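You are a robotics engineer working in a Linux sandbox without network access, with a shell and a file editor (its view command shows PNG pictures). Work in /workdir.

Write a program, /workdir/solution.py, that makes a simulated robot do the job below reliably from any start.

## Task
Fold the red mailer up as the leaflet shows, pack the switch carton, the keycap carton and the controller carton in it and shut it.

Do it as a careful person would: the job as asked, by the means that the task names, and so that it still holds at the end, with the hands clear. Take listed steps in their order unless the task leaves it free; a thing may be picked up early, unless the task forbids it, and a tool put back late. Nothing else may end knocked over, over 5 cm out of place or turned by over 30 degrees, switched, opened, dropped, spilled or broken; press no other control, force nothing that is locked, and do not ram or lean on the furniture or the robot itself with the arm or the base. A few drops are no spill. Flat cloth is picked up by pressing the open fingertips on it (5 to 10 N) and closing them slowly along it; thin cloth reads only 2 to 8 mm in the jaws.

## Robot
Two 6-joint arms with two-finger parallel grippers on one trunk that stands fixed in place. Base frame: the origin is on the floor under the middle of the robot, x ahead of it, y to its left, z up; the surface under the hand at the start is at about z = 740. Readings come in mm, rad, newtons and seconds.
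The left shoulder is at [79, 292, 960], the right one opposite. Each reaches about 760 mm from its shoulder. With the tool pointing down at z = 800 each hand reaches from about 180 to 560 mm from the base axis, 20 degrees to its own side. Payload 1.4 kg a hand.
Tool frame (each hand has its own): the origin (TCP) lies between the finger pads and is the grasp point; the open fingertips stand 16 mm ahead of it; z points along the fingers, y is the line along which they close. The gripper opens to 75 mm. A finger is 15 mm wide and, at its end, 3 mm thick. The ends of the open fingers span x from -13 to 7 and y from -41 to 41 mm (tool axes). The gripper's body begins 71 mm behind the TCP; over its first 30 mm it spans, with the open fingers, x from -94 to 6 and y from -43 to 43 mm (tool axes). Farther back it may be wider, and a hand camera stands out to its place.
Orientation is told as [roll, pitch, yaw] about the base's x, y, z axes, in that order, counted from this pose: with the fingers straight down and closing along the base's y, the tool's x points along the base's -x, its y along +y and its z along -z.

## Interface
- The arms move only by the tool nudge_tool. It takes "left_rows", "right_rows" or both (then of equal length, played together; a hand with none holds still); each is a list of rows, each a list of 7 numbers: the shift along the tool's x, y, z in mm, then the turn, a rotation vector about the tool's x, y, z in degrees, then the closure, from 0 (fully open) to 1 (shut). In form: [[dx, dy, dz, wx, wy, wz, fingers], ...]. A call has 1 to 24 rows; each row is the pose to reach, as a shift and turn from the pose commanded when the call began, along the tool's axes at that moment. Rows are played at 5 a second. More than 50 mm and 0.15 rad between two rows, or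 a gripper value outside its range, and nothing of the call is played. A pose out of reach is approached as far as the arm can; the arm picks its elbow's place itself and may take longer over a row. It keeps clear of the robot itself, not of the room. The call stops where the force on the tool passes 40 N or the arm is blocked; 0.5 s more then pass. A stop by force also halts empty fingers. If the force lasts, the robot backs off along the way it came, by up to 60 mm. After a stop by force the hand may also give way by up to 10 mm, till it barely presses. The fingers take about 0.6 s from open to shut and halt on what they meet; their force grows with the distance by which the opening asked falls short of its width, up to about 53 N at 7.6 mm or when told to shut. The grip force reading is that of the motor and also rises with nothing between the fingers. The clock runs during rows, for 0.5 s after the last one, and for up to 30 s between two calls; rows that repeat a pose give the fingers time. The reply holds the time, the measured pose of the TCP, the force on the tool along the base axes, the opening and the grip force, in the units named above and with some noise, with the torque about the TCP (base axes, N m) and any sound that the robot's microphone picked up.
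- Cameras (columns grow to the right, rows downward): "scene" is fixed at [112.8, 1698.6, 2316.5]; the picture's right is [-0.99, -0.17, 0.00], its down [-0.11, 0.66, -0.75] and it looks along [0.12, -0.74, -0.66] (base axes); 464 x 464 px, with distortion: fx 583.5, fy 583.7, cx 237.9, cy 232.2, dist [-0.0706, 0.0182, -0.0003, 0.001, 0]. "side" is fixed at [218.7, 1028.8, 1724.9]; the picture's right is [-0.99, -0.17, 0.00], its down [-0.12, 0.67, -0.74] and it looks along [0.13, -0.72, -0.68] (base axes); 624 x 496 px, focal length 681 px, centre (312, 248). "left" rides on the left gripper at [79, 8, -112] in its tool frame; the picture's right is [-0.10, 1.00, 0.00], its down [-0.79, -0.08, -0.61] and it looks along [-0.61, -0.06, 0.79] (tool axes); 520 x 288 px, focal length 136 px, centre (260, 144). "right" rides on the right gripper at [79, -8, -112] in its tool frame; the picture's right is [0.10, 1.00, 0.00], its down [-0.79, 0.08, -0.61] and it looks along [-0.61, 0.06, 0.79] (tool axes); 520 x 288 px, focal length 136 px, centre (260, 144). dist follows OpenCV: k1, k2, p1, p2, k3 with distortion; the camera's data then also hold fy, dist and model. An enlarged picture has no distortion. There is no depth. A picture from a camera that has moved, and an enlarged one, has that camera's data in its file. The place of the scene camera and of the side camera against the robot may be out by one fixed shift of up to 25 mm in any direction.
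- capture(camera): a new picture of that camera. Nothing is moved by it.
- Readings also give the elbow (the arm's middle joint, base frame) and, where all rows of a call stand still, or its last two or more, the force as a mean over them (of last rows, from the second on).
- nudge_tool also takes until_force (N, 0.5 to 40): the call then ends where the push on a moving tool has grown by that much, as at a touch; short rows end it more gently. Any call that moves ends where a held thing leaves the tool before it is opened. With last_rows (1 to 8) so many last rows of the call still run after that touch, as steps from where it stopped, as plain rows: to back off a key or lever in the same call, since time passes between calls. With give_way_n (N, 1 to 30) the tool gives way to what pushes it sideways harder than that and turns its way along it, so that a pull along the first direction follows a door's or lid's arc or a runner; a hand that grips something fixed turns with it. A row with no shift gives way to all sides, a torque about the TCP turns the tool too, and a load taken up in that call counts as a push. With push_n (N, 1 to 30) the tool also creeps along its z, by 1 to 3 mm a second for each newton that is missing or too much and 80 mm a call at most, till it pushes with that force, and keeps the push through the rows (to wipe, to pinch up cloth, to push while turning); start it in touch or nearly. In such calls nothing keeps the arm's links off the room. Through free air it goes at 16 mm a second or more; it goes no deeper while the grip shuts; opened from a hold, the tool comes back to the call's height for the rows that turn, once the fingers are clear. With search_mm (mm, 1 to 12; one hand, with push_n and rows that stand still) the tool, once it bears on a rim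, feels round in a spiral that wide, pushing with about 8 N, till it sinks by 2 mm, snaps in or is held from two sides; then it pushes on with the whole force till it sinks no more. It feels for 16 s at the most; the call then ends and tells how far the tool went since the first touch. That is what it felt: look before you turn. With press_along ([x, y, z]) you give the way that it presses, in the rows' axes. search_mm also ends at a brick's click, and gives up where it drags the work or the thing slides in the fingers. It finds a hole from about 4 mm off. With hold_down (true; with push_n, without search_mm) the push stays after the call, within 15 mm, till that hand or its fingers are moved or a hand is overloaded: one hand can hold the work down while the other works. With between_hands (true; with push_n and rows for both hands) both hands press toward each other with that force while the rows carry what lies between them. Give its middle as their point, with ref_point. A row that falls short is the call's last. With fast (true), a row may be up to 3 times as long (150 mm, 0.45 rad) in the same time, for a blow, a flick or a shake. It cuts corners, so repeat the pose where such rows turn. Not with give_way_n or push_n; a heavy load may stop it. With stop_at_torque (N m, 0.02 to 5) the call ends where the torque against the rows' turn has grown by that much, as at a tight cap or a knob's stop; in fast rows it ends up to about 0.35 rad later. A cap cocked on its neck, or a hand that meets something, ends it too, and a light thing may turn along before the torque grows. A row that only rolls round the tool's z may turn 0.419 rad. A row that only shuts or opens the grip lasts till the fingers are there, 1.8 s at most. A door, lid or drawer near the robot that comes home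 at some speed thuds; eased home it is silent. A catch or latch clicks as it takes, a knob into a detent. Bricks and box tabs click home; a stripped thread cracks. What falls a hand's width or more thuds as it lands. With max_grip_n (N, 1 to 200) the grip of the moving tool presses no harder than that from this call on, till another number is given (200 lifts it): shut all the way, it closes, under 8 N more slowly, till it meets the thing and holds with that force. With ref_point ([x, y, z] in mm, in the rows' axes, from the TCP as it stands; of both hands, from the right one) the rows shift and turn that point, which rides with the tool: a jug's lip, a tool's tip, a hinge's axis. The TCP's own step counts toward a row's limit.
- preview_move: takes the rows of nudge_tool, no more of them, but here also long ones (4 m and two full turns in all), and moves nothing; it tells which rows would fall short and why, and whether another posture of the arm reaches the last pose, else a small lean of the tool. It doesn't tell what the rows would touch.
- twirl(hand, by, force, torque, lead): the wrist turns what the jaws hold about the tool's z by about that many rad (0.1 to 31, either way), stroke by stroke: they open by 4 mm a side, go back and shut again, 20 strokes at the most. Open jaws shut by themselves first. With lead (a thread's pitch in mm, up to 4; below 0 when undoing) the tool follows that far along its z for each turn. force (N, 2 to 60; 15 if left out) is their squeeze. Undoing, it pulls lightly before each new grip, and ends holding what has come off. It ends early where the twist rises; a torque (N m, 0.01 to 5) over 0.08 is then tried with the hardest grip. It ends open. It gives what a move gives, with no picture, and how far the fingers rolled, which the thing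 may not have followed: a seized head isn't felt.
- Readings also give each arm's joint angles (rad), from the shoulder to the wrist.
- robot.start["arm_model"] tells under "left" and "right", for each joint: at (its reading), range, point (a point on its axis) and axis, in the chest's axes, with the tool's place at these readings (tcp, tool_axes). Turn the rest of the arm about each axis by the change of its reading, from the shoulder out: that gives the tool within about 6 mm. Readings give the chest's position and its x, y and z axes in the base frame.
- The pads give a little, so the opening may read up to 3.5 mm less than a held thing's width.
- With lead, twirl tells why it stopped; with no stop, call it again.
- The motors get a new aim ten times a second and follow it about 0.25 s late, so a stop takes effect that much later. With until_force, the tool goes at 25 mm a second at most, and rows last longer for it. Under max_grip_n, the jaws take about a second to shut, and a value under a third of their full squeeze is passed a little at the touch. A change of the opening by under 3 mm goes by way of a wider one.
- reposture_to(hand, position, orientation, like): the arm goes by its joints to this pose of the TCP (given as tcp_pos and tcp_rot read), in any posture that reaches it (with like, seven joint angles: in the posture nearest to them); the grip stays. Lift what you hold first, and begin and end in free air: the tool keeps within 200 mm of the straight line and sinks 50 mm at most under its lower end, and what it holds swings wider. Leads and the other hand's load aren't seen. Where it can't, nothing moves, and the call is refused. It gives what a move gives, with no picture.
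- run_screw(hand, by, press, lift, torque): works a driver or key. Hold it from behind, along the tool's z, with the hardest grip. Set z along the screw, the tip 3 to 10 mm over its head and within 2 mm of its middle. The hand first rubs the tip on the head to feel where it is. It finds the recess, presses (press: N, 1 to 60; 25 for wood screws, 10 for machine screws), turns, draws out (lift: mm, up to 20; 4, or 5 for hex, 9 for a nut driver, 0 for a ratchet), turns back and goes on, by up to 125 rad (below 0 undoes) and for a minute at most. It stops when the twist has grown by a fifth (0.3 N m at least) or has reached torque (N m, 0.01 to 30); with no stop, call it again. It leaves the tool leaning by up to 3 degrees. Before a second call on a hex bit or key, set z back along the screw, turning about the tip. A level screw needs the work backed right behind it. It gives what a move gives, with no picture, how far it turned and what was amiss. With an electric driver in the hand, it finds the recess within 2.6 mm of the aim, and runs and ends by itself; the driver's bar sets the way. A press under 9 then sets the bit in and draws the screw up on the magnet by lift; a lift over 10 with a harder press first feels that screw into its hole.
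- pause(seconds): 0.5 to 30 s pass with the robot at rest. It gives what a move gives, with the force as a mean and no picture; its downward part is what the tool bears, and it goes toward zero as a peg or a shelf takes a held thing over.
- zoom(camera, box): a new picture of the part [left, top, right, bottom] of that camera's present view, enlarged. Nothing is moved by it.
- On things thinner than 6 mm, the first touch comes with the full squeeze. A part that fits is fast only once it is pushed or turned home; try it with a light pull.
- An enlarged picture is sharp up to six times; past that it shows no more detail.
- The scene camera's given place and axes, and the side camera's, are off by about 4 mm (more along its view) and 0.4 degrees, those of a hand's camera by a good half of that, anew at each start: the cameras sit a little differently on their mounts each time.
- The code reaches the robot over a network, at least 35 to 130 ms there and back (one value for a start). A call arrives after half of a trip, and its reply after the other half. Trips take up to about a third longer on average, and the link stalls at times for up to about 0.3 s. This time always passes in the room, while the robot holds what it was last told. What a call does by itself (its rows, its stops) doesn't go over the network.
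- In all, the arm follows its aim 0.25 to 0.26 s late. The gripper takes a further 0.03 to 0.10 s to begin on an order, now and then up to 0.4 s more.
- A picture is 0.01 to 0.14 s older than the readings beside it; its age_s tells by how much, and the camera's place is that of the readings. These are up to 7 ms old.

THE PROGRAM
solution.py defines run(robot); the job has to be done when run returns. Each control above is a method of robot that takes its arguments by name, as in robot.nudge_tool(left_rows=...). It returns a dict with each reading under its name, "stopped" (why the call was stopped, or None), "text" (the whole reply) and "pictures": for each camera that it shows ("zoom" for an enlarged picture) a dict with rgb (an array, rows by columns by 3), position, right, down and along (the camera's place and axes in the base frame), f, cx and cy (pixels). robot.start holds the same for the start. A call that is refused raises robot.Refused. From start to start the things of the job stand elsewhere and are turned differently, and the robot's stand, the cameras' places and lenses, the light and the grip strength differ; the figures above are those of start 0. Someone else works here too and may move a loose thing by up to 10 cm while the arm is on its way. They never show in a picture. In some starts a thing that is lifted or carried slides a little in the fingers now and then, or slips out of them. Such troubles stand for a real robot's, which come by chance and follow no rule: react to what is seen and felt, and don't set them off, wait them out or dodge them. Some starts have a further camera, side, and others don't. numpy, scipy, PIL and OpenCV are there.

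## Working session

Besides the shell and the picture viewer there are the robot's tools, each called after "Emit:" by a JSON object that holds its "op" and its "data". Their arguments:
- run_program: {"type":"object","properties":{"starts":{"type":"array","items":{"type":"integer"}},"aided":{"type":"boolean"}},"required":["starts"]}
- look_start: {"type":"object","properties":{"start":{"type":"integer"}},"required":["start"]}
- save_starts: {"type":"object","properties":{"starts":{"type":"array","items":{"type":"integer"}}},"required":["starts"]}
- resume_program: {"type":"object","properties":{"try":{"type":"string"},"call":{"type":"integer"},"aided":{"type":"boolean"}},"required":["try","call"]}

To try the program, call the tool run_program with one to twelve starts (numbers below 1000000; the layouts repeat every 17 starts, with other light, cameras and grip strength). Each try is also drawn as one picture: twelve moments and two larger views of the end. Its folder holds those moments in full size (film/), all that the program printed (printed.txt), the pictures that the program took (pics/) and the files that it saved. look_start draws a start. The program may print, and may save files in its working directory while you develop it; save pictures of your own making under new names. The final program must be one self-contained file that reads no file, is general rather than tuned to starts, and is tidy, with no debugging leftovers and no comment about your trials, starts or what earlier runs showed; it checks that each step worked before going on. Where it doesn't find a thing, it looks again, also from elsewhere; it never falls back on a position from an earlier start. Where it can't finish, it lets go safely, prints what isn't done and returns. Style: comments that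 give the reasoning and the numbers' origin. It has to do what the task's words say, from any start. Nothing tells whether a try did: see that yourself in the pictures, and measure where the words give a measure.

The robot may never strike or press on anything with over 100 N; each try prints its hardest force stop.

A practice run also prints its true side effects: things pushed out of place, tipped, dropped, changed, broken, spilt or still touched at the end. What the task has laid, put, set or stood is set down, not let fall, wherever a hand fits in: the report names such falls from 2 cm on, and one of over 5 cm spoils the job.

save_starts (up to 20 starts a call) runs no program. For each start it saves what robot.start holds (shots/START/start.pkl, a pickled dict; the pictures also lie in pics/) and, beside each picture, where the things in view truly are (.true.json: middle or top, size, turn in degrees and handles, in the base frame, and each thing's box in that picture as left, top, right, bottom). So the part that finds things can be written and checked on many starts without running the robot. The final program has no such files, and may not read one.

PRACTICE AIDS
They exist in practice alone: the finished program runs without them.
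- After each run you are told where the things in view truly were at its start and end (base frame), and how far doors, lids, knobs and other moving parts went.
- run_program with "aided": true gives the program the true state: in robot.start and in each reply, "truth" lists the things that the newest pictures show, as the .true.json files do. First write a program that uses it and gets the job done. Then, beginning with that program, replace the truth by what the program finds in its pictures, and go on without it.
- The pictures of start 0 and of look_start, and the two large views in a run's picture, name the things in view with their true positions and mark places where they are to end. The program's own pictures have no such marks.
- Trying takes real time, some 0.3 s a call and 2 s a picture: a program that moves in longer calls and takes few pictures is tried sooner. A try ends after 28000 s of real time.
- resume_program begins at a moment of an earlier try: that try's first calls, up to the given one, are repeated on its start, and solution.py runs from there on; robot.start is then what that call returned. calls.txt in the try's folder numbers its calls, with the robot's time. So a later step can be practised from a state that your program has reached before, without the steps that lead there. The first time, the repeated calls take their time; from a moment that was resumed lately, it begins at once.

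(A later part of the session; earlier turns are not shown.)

```bash
cd /workdir; for f in e14 e19 e20 e22 e23 e24 e25 e26 e27; do for g in dev/$f*.py; do echo "## $g"; cat $g | cut -c1-260; done; done 2>/dev/null | head -120
```

```text
## dev/e14.py
def front_edge(g,u,th,R,N,T,c,r=109.4,z=3):
    p=on_panel(g,'front',(u,-r,z),front=th); t=np.radians(th)
    return (p,R,(0,N*np.cos(t)+T*np.sin(t),-N*np.sin(t)+T*np.cos(t)),c)
def run(robot):
    g=restore(robot); g.fold={'back':81,'wingR':11}; O=np.zeros(3)
    Rl=held(10,0,20)
    both(g,'right',[((200,110,140),held(20,0,0)),((200,-20,140),held(20,0,0)),((170,-60,120),Rl)],[((142,15,30),held(35,-5)),((170,-60,120),Rl)])
    for h in HANDS: look(g,h,{'back':10,'lid':5,'wingR':10},h)
    R=held(10,0,0); P=(175,0,3)
    both(g,'right',press(P,R,3),press(P,R,3))
    B0=g.B; B1=pose([445,0,TABLE],rz(-90)); paths={h:[] for h in HANDS}; prev={h:W(g,h,P,R)[0][:3,3] for h in HANDS}
    for s in np.linspace(0,1,11)[1:]:
        g.B=blend(B0,B1,s)
        for h in HANDS:
            T=W(g,h,P,R)[0]; paths[h].append((T,1.7*unit(T[:3,3]-prev[h])+[0,0,-3])); prev[h]=T[:3,3]
    g.both(paths['left'],paths['right']); st(g,'right','dragged')
    up=[(P,R),((175,0,30),R),((150,-100,100),Rl)]; both(g,'right',up,up)
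    for h in HANDS+HANDS: look(g,h,{'back':10,'lid':5,'wingR':10},h)
    g.save('B')
    c=(-5.5,0,13); R=held(25,25,0); u=22
    both(g,'right',[((u,-120,40),R,O,c),((u,-118,9),R,O,c),((u,-116,3),R,(0,0,-1),c)],[((80,10,90),held(35,10,90))]+press((45,15,3),held(35,10,90),19))
    peek(g,(0,-40,40),170); look(g,'right',{},'near')
    go(g,'right',((u,-109.4,3),R,(0,2,-1),c),((u,-109.4,3),R,(0,6,-1),c),*[front_edge(g,u,th,held(25,min(25,30-th),0),7.5,min(4.5,th*.35),c) for th in(0,2,4,6,8,10,12,15,18,21,24,27,30)]); st(g,'right','pass1')
    peek(g,(0,-70,30),100)
    go(g,'right',((u,-118,35),held(25,0,0),O,c),((u,-122,20),R,O,c),((u,-120,3),R,O)); st(g,'right','off'); g.save('f1')
    peek(g,(0,-70,30),100)
## dev/e19.py
VIEW=((170,-120,110),held(10,0,25))
def pry_front(g,h='right',u=60):
    def K(d,w,P,T,z=3):
        R=rx(-d)@held(0,0,90); t=np.radians(d)
        return ((u,-43,z),R,np.array([0,0,-P]),(1,-w/2,16),(T*np.array([0,np.sin(t),np.cos(t)]),(1,w/2,16)))
    w=70
    go(g,h,*[K(-2.7,w,0,0,z=z) for z in(50,28,16,10,6.5)],K(-2.7,w,1,-1),K(-2.7,w,18,-5),grip=1-w/75,max_grip_n=200)
    go(g,h,*[K(-2.7,w-3,20,-4)]*4,grip=1,max_grip_n=17); w=g.r[h+'_gripper_width']; st(g,h,'shut',w,g.r[h+'_grip_force'])
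    go(g,h,*[K(d,w,24,T) for d,T in((-2.7,0),(0,1),(3,2),(6,3),(9,4),(12,4.5),(15,4.5),(18,4.5))]); st(g,h,'up',g.r[h+'_gripper_width'],g.r[h+'_grip_force'])
    g.call('pause',seconds=3)
    go(g,h,K(4,w,20,0)); go(g,h,K(4,w,8,0),grip=0,max_grip_n=200); go(g,h,K(4,w,0,0,z=6),K(0,w,0,0,z=60)); go(g,h,VIEW,grip=1)
def run(robot):
    g=restore(robot); h='right'
    go(g,'left',((280,-120,100),held(20,0,20))); peek(g,(0,-60,10),150)
    pry_front(g); look(g,h,{'front':8}); g.save('pried')
    u=45; R=held(25,25,90); hold=held(32,10,90); c=(5,-3.2,10)
    both(g,h,[((u+50,-130,60),R)]*5+land((u,-115,1),R,0),[((130,-10,90),hold)]+press((40,14,3),hold,19,(0,-2)))
    peek(g,(0,-70,30),120)
    def E(th,N,T): return front_edge(g,u,th,R,N,T,c,109.4,0)
    go(g,h,E(7.5,1.5,0),E(7.5,3,0),*[E(*a) for a in((10,3.5,.8),(14,4,2),(18,4.5,3.4),(22,4.5,4.5),(27,4,4.5),(33,3,4.5),(40,2.5,4.5))]); st(g,h,'40')
    go(g,h,*[E(*a) for a in((50,1.5,4.5),(60,.5,4.5),(70,0,4.5))],*[front_edge(g,u,th,R,0,5,(6,-2.2,16),r,0) for th,r in((78,102),(85,99),(95,99))]); st(g,h,'95')
    peek(g,(0,-70,30),120)
    go(g,h,*[front_edge(g,u,th,R,0,5,(6,-2.2,16),99,0) for th in(105,115,125,135,143)]); st(g,h,'140')
    peek(g,(0,-30,30),120); g.call('pause',seconds=20)
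    go(g,h,*[front_edge(g,u,th,R,0,T,(6,-2.2,16),99,0) for th,T in((135,3),(120,1.5),(105,.5),(90,0),(70,0))],((u+20,-110,80),R),VIEW); st(g,h,'off')
    go(g,'left',((40,14,10),hold),((60,10,75),hold),((200,-20,110),held(20,0,45)),VIEW); g.fold['front']=82
    for h in HANDS: look(g,h,{'front':8,'back':5})
    peek(g,(0,-30,30),150); g.save('front')
## dev/e20.py
def park(g):
    for h,(x,y,yaw),to in(('left',(494,246,55),(430,370)),('right',(473,-212,7),(480,-370)),('right',(354,-318,-103+180),(370,-370))):
        T=tip_pose([x+1,y,744],rz(yaw)@R_DOWN); U=tip_pose([*to,744.5],R_DOWN)
        g.go(h,lifted(T,60),lifted(T,30),T,T,grip=0); g.go(h,T,T,grip=1,max_grip_n=20); log(g.r[h+'_gripper_width'],g.r[h+'_grip_force'])
        g.go(h,lifted(T,25),lifted(U,25),lifted(U,5),U,U); g.go(h,U,grip=0.2,max_grip_n=200); g.go(h,lifted(U,60))
    for h in HANDS: g.arm[h].grip=1
    home(g)
def run(robot):
    g=restore(robot); g.fold={}; park(g); look(g,'right'); g.save('parked')
    hold=held(30,0,90); c=(6,0,13)
    def P(b,R,N,c=c,r=196,T=None):
        lid=np.interp(b,[0,14,25],[0,10,9]); p=on_panel(g,'wingR',(103,r,3),back=b,lid=lid); d=unit((p-[0,51.5,0])*[0,1,1])
        T=np.interp(b,[0,14,25],[0,2,1.5]) if T is None else T; return (p,R,-N*d+T*np.array([0,-d[2],d[1]])+[-.3*N*d[1],0,0],c)
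    R=held(8,18,-10)
    both(g,'right',[((105,205,40),R,O,c),((105,205,9),R,O,c),((105,203,3),R,(0,0,-1),c)],press((5,-20,3),hold,18))
    go(g,'right',((103,196,3),R,(-.5,-2,-1),c),((103,196,3),R,(-1.2,-4.5,-1),c),*[P(b,held(8,max(18,b+14),-10),4.5) for b in (0,1,2,4,6,8,10,12,14,16,18,21,24,27,31,35,39)]); peek(g,(0,120,40),200); st(g,'right','pass1')
    p=P(39,R,0)[0]; go(g,'right',(p+[5,15,10],held(8,45,-10),O,c),((106,215,60),R,O,c),((105,208,8),R,O,c)); st(g,'right','off')
    pin=held(40,8,90)
    go(g,'left',((5,-20,30),hold),*press((20,-70,3),pin,19)); g.save('p1')
    c2=(6,0,2); H=np.array([0,-51.5,1.5])
    def Q(f,b,R,k=1,r=196):
        p=on_panel(g,'wingR',(103,r,3),back=b,lid=8*k); a=p-[0,51.5,1.5]; Mb=230; Fz=(295-Mb)/103; F=k*np.array([-.5,(a[1]*Fz-Mb)/a[2],Fz])
        return (H+rx(f)@(p-H),R,rx(f)@F,c2)
    R2=held(15,8,-10)
    go(g,'right',((103,196,19),R,(-1,-3,0),c2),*[P(b,R,4,c2) for b in(10,14,18,24)],Q(5,30,R),Q(12,36,R),Q(20,38,R),Q(30,38,R)); peek(g,(0,60,80),220); st(g,'right','30')
    go(g,'right',*[Q(f,38,R2) for f in(40,50,60)]); peek(g,(0,0,100),220); st(g,'right','60')
    g.call('pause',seconds=3)
    go(g,'right',*[Q(f,b,R2,k,r) for f,b,k,r in((50,32,.6,196),(40,25,.3,197),(30,18,0,200),(20,12,0,210))],((150,220,100),R)); peek(g,(0,60,80),220); st(g,'right','off')
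    go(g,'left',*[(on_panel(g,'front',(20,-70,3),front=f),pin,(0,0,-N)) for f,N in((0,8),(0,3),(6,2),(12,2),(18,2),(24,1.5),(30,1),(40,0))],((25,-60,50),pin)); home(g,'left'); peek(g,(0,60,40),220); st(g,'left','eased')
    g.fold=dict(front=25,back=16); look(g,'left',dict(front=15,back=15,lid=5,wingR=8)); g.save('tilted')
## dev/e22.py
def run(robot):
    g=restore(robot)
    fold_front(g); looks(g,front=8,back=5,lid=3); g.save('front')
    fold_back(g); looks(g,front=8,back=8,lid=5,wingR=8); g.save('walls')
    for h in('right','left'):
        fold_ears(g,h); s=h[0].upper(); looks(g,front=8,back=8,lid=3,**{'fear'+s:10,'bear'+s:10})
    g.save('ears')
## dev/e23.py
PIN=((34,-5,3),held(30,17,90))
def rep(g,h,tag): g.zoom(h,[160,60,360,200]); st(g,h,tag)
def square(g,h):
    R=held(35,20,90)
    def F(th,M):
        t=np.radians(th); er=np.array([0,-np.cos(t),np.sin(t)]); et=np.array([0,np.sin(t),np.cos(t)])
        return (HINGE+[50,0,0]+44*er-1.5*et,R,M/44*et,(1,-2.2,16))
    both(g,h,[((100,-100,90),R),F(58,0)],pin_down(*PIN,20))
    go(g,h,F(75,40),F(85,110),F(92,130)); peek(g); st(g,h,'front')
    def P(b,T,out=0):
        t=np.radians(b); R=rx(np.interp(b,[75,110,140],[-5,12,22]))@held(62,0,90)
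        return (on_panel(g,'lid',(92,172,-2.5),back=b,lid=g.fold['lid']+T*2.5)+[out,0,0],R,T*np.array([0,-np.sin(t),np.cos(t)]),(1,0,16))
    go(g,h,F(70,0),((120,-100,80),R),((230,20,110),held(50,5,80)),P(62,0,65),P(62,0),P(75,.4),P(85,.9),P(93,1)); show(g,0,back=90); peek(g); st(g,h,'back')
    go(g,h,P(72,0),P(72,0,65),((230,0,110),held(25,5,50))); g.fold.update(front=82,back=82); peek(g); st(g,h,'squared')
def lift_side(g,h):
    R=held(-8,0,0); c=(1,2.4,14); v=-20
    def E(z,N,D=0):
        p=np.array([93+np.sqrt(121**2-z*z),v,2+z]); d=unit((p-[93,0,1.5])*[1,0,1])
        return (p,R,-N*d+min(1.1,z/35)*np.array([-d[2],0,d[0]])-[0,0,D],c)
    for k in range(4):
        go(g,h,((228,v,50),R),*land((220,v,0),R,1,pt=c,top=20),E(0,2,2),E(0,5,2))
        go(g,h,E(0,5,1),*[E(z,5) for z in(0,1.5,4,8,16,24)]); st(g,h,'caught')
        if np.linalg.norm(g.err(h))<14: break
    go(g,h,*[E(z,N) for z,N in((34,4.5),(45,4.5),(58,4),(70,3.3),(82,2.5),(92,1.5),(100,1))]); rep(g,h,'50')
```

```bash
cd /workdir; for f in e23 e24 e25 e26 e27; do echo "## $f"; sed -n '/^def run/,$p' dev/$f.py | cut -c1-330; done; ls runs | tail -30 | tr '\n' ' '
```

```text
## e23
def run(robot):
    g=restore(robot); g.fold.update(front=83,back=82); go(g,'left',*pin_down(*PIN,20)); seat(g,'right'); go(g,'left',*pin_up(*PIN)); looks(g,front=3,back=8); g.save('seatedR')
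    h='left'; go(g,'right',*pin_down(*PIN,20)); lift_side(g,h); g.save('liftedL'); roll_side(g,h); seat(g,h); go(g,'right',*pin_up(*PIN)); looks(g,front=3,back=8); peek(g); g.save('sides')
## e24
def run(robot):
    g=restore(robot); g.fold.update(front=78,back=70); h='right'; pin=((34,-5,3),held(30,17,90))
    both(g,h,[((230,-40,90),held(0,0,0))],pin_down(*pin,20))
    for lean,pitch,yaw,N,D,ramp in [(l,p,y,N,D,r) for l,p,y in((-8,0,0),(0,0,0),(-15,0,0),(-8,12,0),(-18,0,-80)) for N,D,r in((4.5,1,0),(4.5,1,1),(7,1,0),(7,2.5,1),(4.5,2.5,0))]:
        R=held(lean,pitch,yaw); c=(1+pitch/4,2.4,14) if yaw==0 else (6,0,14); v=-20
        def E(z,N,D=0):
            p=np.array([214-z*z/220,v,2+z]); d=unit((p-[93,0,1.5])*[1,0,1])
            return (p,R,-N*d+min(1.1,z/35)*np.array([-d[2],0,d[0]])-[0,0,D],c)
        go(g,h,*land((220,v,0),R,1,pt=c,top=16),E(0,2,D),E(0,N,D)); out=[loc(g,h),felt(g,h)]
        go(g,h,*([E(z,N) for z in(0,0,4,8,16,24)] if ramp==0 else [E(0,N,D*k) for k in(.7,.4,.1)]+[E(z,N) for z in(.5,1.2,2,3,4.5,6.5,9,13,18,24)]))
        log(lean,pitch,yaw,N,D,ramp,*out,g.B[:3,:3].T@g.err(h),'OK' if np.linalg.norm(g.err(h))<14 else 'SLIP')
        go(g,h,E(18,0),((228,v,25),R))
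## e25
def run(robot):
    g=restore(robot); g.fold['front']=78; rep(g,'start')
    fold_back(g); home(g); rep(g,'home'); fold_ears(g,'right'); rep(g,'end')
## e26
def run(robot):
    g=restore(robot); h='left'; grab_front(g,'right'); under_flap(g,h); g.save('liftedL'); roll_side(g,h); seat(g,h); release_front(g,'right'); looks(g,front=3,back=8); peek(g); g.save('sides')
## e27
def run(robot):
    g=restore(robot); h='left'; pin=((90,-20,62),held(22,12,0))
    def V(a,t,up=0,more=0,M=170):
        r=np.interp(t,[55,118],[40,33]); r1=np.interp(t,[50,110],[25,31])
        p,R,_,pt,w=vee(g,a,t,0,0,r=r,r1=r1,u=5,lean=np.interp(t/2-a,[-30,10],[58,40]),more=more)
        N2=163*np.clip((t-52)/41,0,1)/r; e=np.radians(t-a); b=np.radians(a); N1=max(0,M-N2*(r+99.6*np.cos(np.radians(t))))/(99.6-r1)
        return (p+[0,0,up],R,(0,N2*np.sin(e)-N1*np.sin(b),-N2*np.cos(e)-N1*np.cos(b)),pt,w)
    def S(a,pitch,w,N,up=0):
        b=np.radians(a); return (on_panel(g,'lid',(5,209.6-31,0),lid=90-a)+[0,0,up],rx(pitch)@held(40,0,90),(0,-N*np.sin(b),-N*np.cos(b)),(4,-w/2,16),w)
    go(g,h,V(45,55,5,-20,0),V(45,55,2,M=60),V(45,55,M=100),V(45,65),V(45,80),V(45,95),V(45,107),V(45,118)); rp(g,118); g.save('vee')
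    go(g,h,V(40,118,M=260),V(35,118,M=260),V(31,118,M=260)); rp(g,31)
    go(g,h,V(27,116,M=260),V(22,112,M=260)); rp(g,22); g.save('in')
    go(g,h,S(21,20,48,4),S(19,5,60,5)); rp(g,'open')
    go(g,h,S(10,3,60,7),S(0,0,60,8),S(-2,0,60,9)); rp(g,'shut'); g.call('pause',seconds=3)
    go(g,h,S(0,0,60,0),S(0,0,60,0,15),S(0,0,60,0,50)); go(g,'right',*pin_up(*pin)); home(g); rp(g,'free'); g.call('pause',seconds=10); rp(g,'free')
051_start3 052_start3 053_start3 054_start3 055_start3 056_start3 057_start3 058_start3 059_start3 060_start3 061_start3 062_start3 063_start3 064_start3 065_start3 066_start3 067_start3 068_start3 069_start3 070_start3 071_start0 071_start14 071_start16 071_start2 071_start4 071_start7 072_start14 072_start15 072_start2 072_start4 
```

```bash
cd /workdir; for r in 061 062 063 064 065 066 067 068 069 070; do f=$(ls runs/${r}_start3/*.py 2>/dev/null | head -1); echo "## $r $f"; [ -n "$f" ] && awk '/^def run\(/{n++} n==1' $f | grep -v '^STATE' | head -14 | cut -c1-330 | grep -v "^_run\|^def run(robot):$" | head -9; done 2>&1 | head -90; ls runs/070_start3
```

```text
## 061 runs/061_start3/solution.py
    g=restore(robot); g.fold.update(front=90,back=83); grab_lid(g,'left')
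    fold_tuck(g,'right'); g.save('tuck'); fold_wing(g,'right'); release_lid(g,'left'); looks(g,back=5,lid=8,tuck=10,wingR=10); g.save('wingR')
## 062 runs/062_start3/solution.py
    g=restore(robot); g.fold.update(front=90,back=83); grab_front(g,'left'); p,R=GRAB; go(g,'left',(p,R,(0,0,-18)))
    fold_tuck(g,'right'); g.save('tuck'); fold_wing(g,'right'); release_front(g,'left'); looks(g,back=5,lid=8,tuck=10,wingR=10); g.save('wingR')
## 063 runs/063_start3/solution.py
    g=restore(robot); g.fold.update(front=90,back=83); turn_wings(g); g.save('w54'); squeeze_wings(g); looks(g,back=5,lid=8); peek(g,(0,30,100),150); log(g.angles()); g.save('wings')
## 064 runs/064_start3/solution.py
    g=restore(robot); g.fold.update(front=90,back=83); fold_tuck(g,'right'); g.save('tuck'); C=carry(g); g.save('carried')
    sym(g,(*C(46,0,0),14),C(46,25,0),C(46,60,0),max_grip_n=200); rp(g,'free'); g.call('pause',seconds=3); rp(g,'free')
## 065 runs/065_start3/solution.py
    g=restore(robot); C=carry(g); g.save('carried'); h='left'
    jaws(g,['right'],1,20,2)
    go(g,h,(*C(46,0,0,0),14),C(46,25,0,0),C(46,60,0,0),max_grip_n=200); rp(g,'left off'); g.save('one')
    go(g,h,((150,-80,150),held(35,35,50),O,TIP,54),vee(g,46,70,0,35,more=5),vee(g,46,50,0,15),vee(g,46,50,0,5),vee(g,46,50,1)); rp(g,'vee')
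    for t in(72,95):
        go(g,h,vee(g,46,t-10,2.5),vee(g,46,t,2.5)); rp(g,t)
    show(g,0,tuck=95); g.save('vee')
## 066 runs/066_start3/solution.py
    g=restore(robot); C=carry(g); g.save('carried'); h='left'; g.fold['lid']=31
    go(g,h,(*C(54,0,0,0),14),C(54,25,0,0),C(54,60,0,0)); 
    go(g,h,((170,-70,150),held(45,35,50),O,TIP,66),vee(g,60,80,0,45,more=14),vee(g,60,50,0,18,more=4),vee(g,60,50,0,6),vee(g,60,50,0)); rp(g,'vee')
    go(g,'right',(*C(54,0,0,0),14),C(54,25,0,0),C(54,55,0,0),((150,-60,130),held(10,55,10)),((190,-70,110),held(10,20,25)),max_grip_n=200); rp(g,'alone'); g.save('alone')
    go(g,h,vee(g,53,52,2),vee(g,46,56,2.5)); rp(g,46)
    for t in(76,96,116):
        go(g,h,vee(g,45,t-10,2.5),vee(g,44,t,2.5)); rp(g,t)
    g.fold['lid']=47; show(g,0,tuck=116); g.save('vee')
## 067 runs/067_start3/solution.py
    g=restore(robot); g.fold.update(back=90,lid=28); h='left'
    def C(out):
        p,R,_,pt=wing(g,91,out,0,48,back=89,lid=37); return (p,R,O,pt)
    go(g,h,(*C(0),14),C(25),C(60)); 
    go(g,h,((170,-70,150),held(45,35,50),O,TIP,28),ridge(g,55,0,45,80),ridge(g,60,0,18),ridge(g,60,0,6),ridge(g,60,1),ridge(g,60,3)); rp(g,'ridge')
    go(g,'right',(*C(0),14),C(25),C(55),((150,-60,130),held(10,55,10)),((190,-70,110),held(10,20,25)),max_grip_n=200); rp(g,'alone'); g.save('alone')
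    go(g,h,ridge(g,58,7),ridge(g,54,7),ridge(g,50,6)); rp(g,50)
    go(g,h,ridge(g,44,5),ridge(g,38,4),ridge(g,34,4)); rp(g,34); g.save('down')
    V=lambda a,t,N=2.5,**k:vee(g,a,t,N,lean=40,**k)
## 068 runs/068_start3/solution.py
    g=restore(robot); g.fold.update(back=90,lid=28); h='left'
    def C(out):
        p,R,_,pt=wing(g,91,out,0,48,back=89,lid=37); return (p,R,O,pt)
    def V(a,t,D=0,up=0,more=0):
        p,R,_,pt,w=vee(g,a,t,0,0,r=33,r1=np.interp(t,[50,110],[25,31]),lean=np.interp(t/2-a,[-30,10],[58,40]),more=more)
        return (p+[0,0,up],R,(0,0,-D),pt,w)
    go(g,h,(*C(0),14),C(25),C(60)); 
    go(g,h,((170,-70,150),held(45,35,50),O,TIP,60),V(55,80,0,45,14),V(60,50,0,18),V(60,50,0,6),V(60,50,1),V(60,54,2.5)); rp(g,'vee')
    go(g,'right',(*C(0),14),C(25),C(55),((150,-60,130),held(10,55,10)),((190,-70,110),held(10,20,25)),max_grip_n=200); rp(g,'alone'); g.save('alone')
## 069 runs/069_start3/solution.py
    g=restore(robot); g.fold.update(back=90,lid=28); h='left'
    def C(out):
        p,R,_,pt=wing(g,91,out,0,48,back=89,lid=37); return (p,R,O,pt)
    def V(a,t,up=0,more=0,N1=1.2):
        r=np.interp(t,[55,118],[40,33]); p,R,_,pt,w=vee(g,a,t,0,0,r=r,r1=np.interp(t,[50,110],[25,31]),u=5,lean=np.interp(t/2-a,[-30,10],[58,40]),more=more)
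        N2=163*np.clip((t-52)/41,0,1)/r; e=np.radians(t-a); b=np.radians(a)
        return (p+[0,0,up],R,(0,N2*np.sin(e)-N1*np.sin(b),-N2*np.cos(e)-N1*np.cos(b)),pt,w)
    go(g,h,(*C(0),14),C(25),C(60)); 
    go(g,h,((170,-70,150),held(45,35,50),O,TIP,28),ridge(g,55,0,45,80),ridge(g,60,0,18),ridge(g,60,0,6),ridge(g,60,1),ridge(g,60,3.5)); rp(g,'ridge')
## 070 runs/070_start3/solution.py
    g=restore(robot); h='left'; pin=((90,-20,62),held(22,12,0))
    def V(a,t,up=0,more=0,M=170):
        r=np.interp(t,[55,118],[40,33]); r1=np.interp(t,[50,110],[25,31])
        p,R,_,pt,w=vee(g,a,t,0,0,r=r,r1=r1,u=5,lean=np.interp(t/2-a,[-30,10],[58,40]),more=more)
        N2=163*np.clip((t-52)/41,0,1)/r; e=np.radians(t-a); b=np.radians(a); N1=max(0,M-N2*(r+99.6*np.cos(np.radians(t))))/(99.6-r1)
        return (p+[0,0,up],R,(0,N2*np.sin(e)-N1*np.sin(b),-N2*np.cos(e)-N1*np.cos(b)),pt,w)
    def S(a,pitch,w,N,up=0):
        b=np.radians(a); return (on_panel(g,'lid',(5,209.6-31,0),lid=90-a)+[0,0,up],rx(pitch)@held(40,0,90),(0,-N*np.sin(b),-N*np.cos(b)),(4,-w/2,16),w)
    go(g,h,V(45,55,5,-20,0),V(45,55,2,M=60),V(45,55,M=100),V(45,65),V(45,80),V(45,95),V(45,107),V(45,118)); rp(g,118); g.save('vee')
calls.txt
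film
film.png
log.txt
pics
printed.txt
rec.pkl
solution.py
st_in.pkl
st_vee.pkl
```

```bash
cd /workdir; awk '/^def run\(/{n++} n==1' runs/069_start3/solution.py | grep -v '^STATE' | sed -n 9,22p | cut -c1-330; echo; cat runs/069_start3/log.txt | cut -c1-250; cat runs/070_start3/log.txt | cut -c1-250; for r in 052 053 054 055 056 057 058 059; do echo "## $r"; awk '/^def run\(/{n++} n==1' runs/${r}_start3/solution.py | grep -v '^STATE' | sed -n 2,4p | cut -c1-300; done
```

```text
    go(g,h,(*C(0),14),C(25),C(60)); 
    go(g,h,((170,-70,150),held(45,35,50),O,TIP,28),ridge(g,55,0,45,80),ridge(g,60,0,18),ridge(g,60,0,6),ridge(g,60,1),ridge(g,60,3.5)); rp(g,'ridge')
    go(g,'right',(*C(0),14),C(25),C(55),max_grip_n=200)
    pin=((90,-20,62),held(22,12,0))
    both(g,h,[ridge(g,58,6),ridge(g,54,5),ridge(g,48,3.5),ridge(g,42,3)],[((150,-60,130),held(15,50,5),O,TIP,0),((110,-30,105),pin[1])]); g.fold['lid']=48; rp(g,42)
    go(g,'right',*press(*pin,20)); rp(g,'pinned'); g.save('pinned')
    go(g,h,V(45,55,5,-20,0),V(45,55,2)); rp(g,'wide')
    go(g,h,V(45,55),V(45,65),V(45,80),V(45,95)); rp(g,95)
    go(g,h,V(45,107),V(45,118)); rp(g,118); g.save('vee')
    go(g,h,V(40,118,N1=2.5),V(35,118,N1=2.5),V(31,118,N1=2.5)); rp(g,31)
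    go(g,h,V(27,116,N1=2.5),V(22,112,N1=2.5)); rp(g,22); g.save('in')
_run=run

ridge [11.8, 1.6, 149.1] [0.0, -0.6, -4.1] 28.2 2.8
    [83.2, -10.1, 91.3] F [-0.2, 0.3, -3.6] back=91.3 front=91.0 innerL=100.6 wingL=84.9 topL=78.6 lid=27.8 fearR=89.5 wingR=89.7 outerR=89.6 topR=80.5 tuck=47.0 | 428 -5 741 y-94 t0
42 [12.9, -24.4, 125.6] [-0.2, -0.0, -3.5] 28.1 0.0
    [110.6, -30.8, 104.5] F [-0.1, 0.1, 0.1] front=91.0 innerL=100.6 wingL=87.7 outerL=89.6 topL=78.6 lid=45.3 fearR=89.5 wingR=87.7 outerR=89.6 topR=80.5 tuck=63.4 | 428 -5 741 y-94 t0
pinned [12.1, -25.0, 125.5] [-0.1, 0.0, -3.4] 28.1 0.0
    [93.6, -19.1, 60.0] F [-0.4, 0.2, -19.5] back=91.3 front=91.0 innerL=100.6 wingL=87.7 topL=78.6 lid=45.5 fearR=89.5 wingR=87.8 outerR=89.6 topR=80.5 tuck=62.3 | 428 -5 741 y-94 t0
== saved pinned call 266 t 547.5
wide [1.5, -29.5, 124.9] [0.5, -0.8, -1.2] 59.8 0.0
    [92.5, -19.6, 60.0] F [-0.3, 0.3, -19.4] back=91.3 front=91.0 innerL=100.6 wingL=87.7 topL=78.6 lid=42.4 fearR=89.5 wingR=87.7 outerR=89.6 topR=80.5 tuck=57.0 | 428 -5 741 y-94 t0
95 [4.9, -22.7, 106.2] [0.1, 2.9, -3.4] 47.4 0.0
    [92.3, -19.2, 60.1] F [-0.3, 0.2, -19.3] back=91.3 front=91.0 innerL=100.6 wingL=87.8 topL=78.6 lid=48.7 fearR=89.5 wingR=87.9 outerR=89.6 topR=80.5 tuck=90.1 | 428 -5 741 y-94 t0
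118 [4.7, -15.7, 105.5] [-0.8, 4.6, -3.1] 35.1 0.0
    [92.3, -19.2, 60.1] F [-0.3, 0.2, -19.3] back=90.8 front=91.0 innerL=100.6 wingL=87.8 topL=78.6 lid=48.1 fearR=89.5 wingR=87.8 outerR=89.6 topR=80.5 tuck=114.2 | 428 -5 741 y-94 t0
== saved vee call 272 t 553.1
31 [3.7, -15.4, 98.1] [-1.9, 5.0, -5.2] 35.3 0.0
    [92.3, -19.2, 60.1] F [-0.3, 0.2, -19.3] back=90.8 front=91.0 innerL=100.6 wingL=87.8 topL=78.6 lid=49.3 fearR=89.5 wingR=87.9 outerR=89.6 topR=80.5 tuck=124.9 | 428 -5 741 y-94 t0
22 [2.1, -11.9, 91.9] [0.2, 1.1, -2.1] 38.7 0.0
    [92.3, -19.2, 60.1] F [-0.3, 0.2, -19.3] back=90.8 front=91.0 innerL=100.6 wingL=87.8 topL=78.6 lid=47.4 fearR=89.5 wingR=87.8 outerR=89.6 topR=80.6 tuck=132.2 | 428 -5 741 y-94 t0
== saved in call 276 t 556.2
118 [3.8, -18.3, 103.6] [-0.4, 2.8, -4.1] 33.5 0.0
    [92.3, -19.2, 60.1] F [-0.3, 0.2, -19.3] back=91.3 front=91.0 innerL=100.6 wingL=87.9 topL=78.6 lid=49.3 fearR=89.5 wingR=87.9 outerR=89.6 topR=80.5 tuck=115.1 | 428 -5 741 y-94 t0
== saved vee call 268 t 551.2
31 [4.2, -25.1, 87.1] [-1.0, 3.7, -5.1] 33.5 0.0
    [92.3, -19.2, 60.1] F [-0.3, 0.2, -19.3] front=91.0 innerL=100.6 wingL=88.2 topL=78.6 lid=60.0 fearR=89.5 innerR=98.5 wingR=88.2 outerR=89.6 topR=80.7 tuck=114.8 | 428 -5 741 y-94 t0
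22 [5.9, -27.2, 75.0] [-0.0, 2.7, -3.2] 39.2 0.0
    [92.3, -19.2, 60.1] F [-0.3, 0.2, -19.3] front=91.0 innerL=100.6 wingL=88.4 topL=78.6 lid=67.2 fearR=89.5 innerR=98.0 wingR=88.4 outerR=89.6 topR=81.2 tuck=114.7 | 428 -5 741 y-94 t0
== saved in call 272 t 554.5
open [4.5, -47.9, 76.7] [0.8, -2.4, -2.6] 59.9 0.0
    [92.3, -19.2, 60.1] F [-0.3, 0.2, -19.3] front=90.9 innerL=100.6 wingL=88.6 topL=78.6 lid=75.9 fearR=89.5 innerR=97.1 wingR=88.1 outerR=89.6 topR=82.7 tuck=101.5 | 428 -5 741 y-94 t0
shut [7.1, -50.9, 60.5] [-1.3, -0.2, -10.1] 59.6 0.0
    [92.3, -19.2, 60.1] F [-0.3, 0.2, -19.3] front=89.1 innerL=100.6 wingL=88.9 topL=78.6 lid=91.4 fearR=89.5 innerR=97.1 wingR=87.7 outerR=89.7 topR=83.3 tuck=88.1 | 428 -5 741 y-94 t0
free [168.7, -117.6, 110.8] [-0.0, -0.1, -0.3] 59.5 0.0
    [171.7, -99.0, 109.2] F [0.0, 0.2, 0.5] front=89.0 innerL=100.6 wingL=88.9 outerL=89.6 topL=78.6 fearR=89.4 innerR=97.1 wingR=87.7 outerR=89.6 topR=83.3 tuck=88.2 | 428 -5 741 y-94 t0
free [169.6, -118.8, 109.8] [-0.1, 0.0, 0.2] 59.5 0.0
    [171.7, -99.0, 109.2] F [0.0, 0.2, 0.5] front=89.0 innerL=100.6 wingL=88.9 outerL=89.6 topL=78.6 fearR=89.4 innerR=97.1 wingR=87.7 outerR=89.6 topR=83.3 tuck=88.2 | 428 -5 741 y-94 t0
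## 052
    g=restore(robot); g.fold.update(front=78,back=70); h='right'; pin=((34,-5,3),held(30,17,90))
    both(g,h,[((230,-40,90),held(0,0,0))],pin_down(*pin,20))
    for lean,pitch,yaw,N,D,ramp in [(l,p,y,N,D,r) for l,p,y in((-8,0,0),(0,0,0),(-15,0,0),(-8,12,0),(-18,0,-80)) for N,D,r in((4.5,1,0),(4.5,1,1),(7,1,0),(7,2.5,1),(4.5,2.5,0))]:
## 053
    g=restore(robot); g.fold.update(front=78,back=70)
    square(g,'right'); lift_side(g,'right'); g.save('lifted'); roll_side(g,'right'); looks(g,front=3,back=8); g.save('sideR')
_run=run
## 054
    g=restore(robot); pass
    roll_side(g,'right'); looks(g,front=3,back=8); g.save('sideR')
_run=run
## 055
    g=restore(robot); pass
    roll_side(g,'right'); looks(g,front=3,back=8); g.save('sideR')
_run=run
## 056
    g=restore(robot); pass
    roll_side(g,'right'); looks(g,front=3,back=8); g.save('sideR')
_run=run
## 057
    g=restore(robot); g.fold.update(front=83,back=82); seat(g,'right'); home(g); g.save('seatedR')
    h='left'; go(g,'right',*pin_down(*PIN,20)); lift_side(g,h); roll_side(g,h); seat(g,h); looks(g,front=3,back=8); peek(g); g.save('sides')
_run=run
## 058
    g=restore(robot); g.fold.update(front=83,back=82); go(g,'left',*pin_down(*PIN,20)); seat(g,'right'); go(g,'left',*pin_up(*PIN)); looks(g,front=3,back=8); g.save('seatedR')
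    h='left'; go(g,'right',*pin_down(*PIN,20)); lift_side(g,h); g.save('liftedL'); roll_side(g,h); seat(g,h); go(g,'right',*pin_up(*PIN)); looks(g,front=3,back=8); peek(g); g.save('sides')
_run=run
## 059
    g=restore(robot); h='left'; go(g,'right',*pin_down(*PIN,20)); tab_lift(g,h); g.save('liftedL')
_run=run
```

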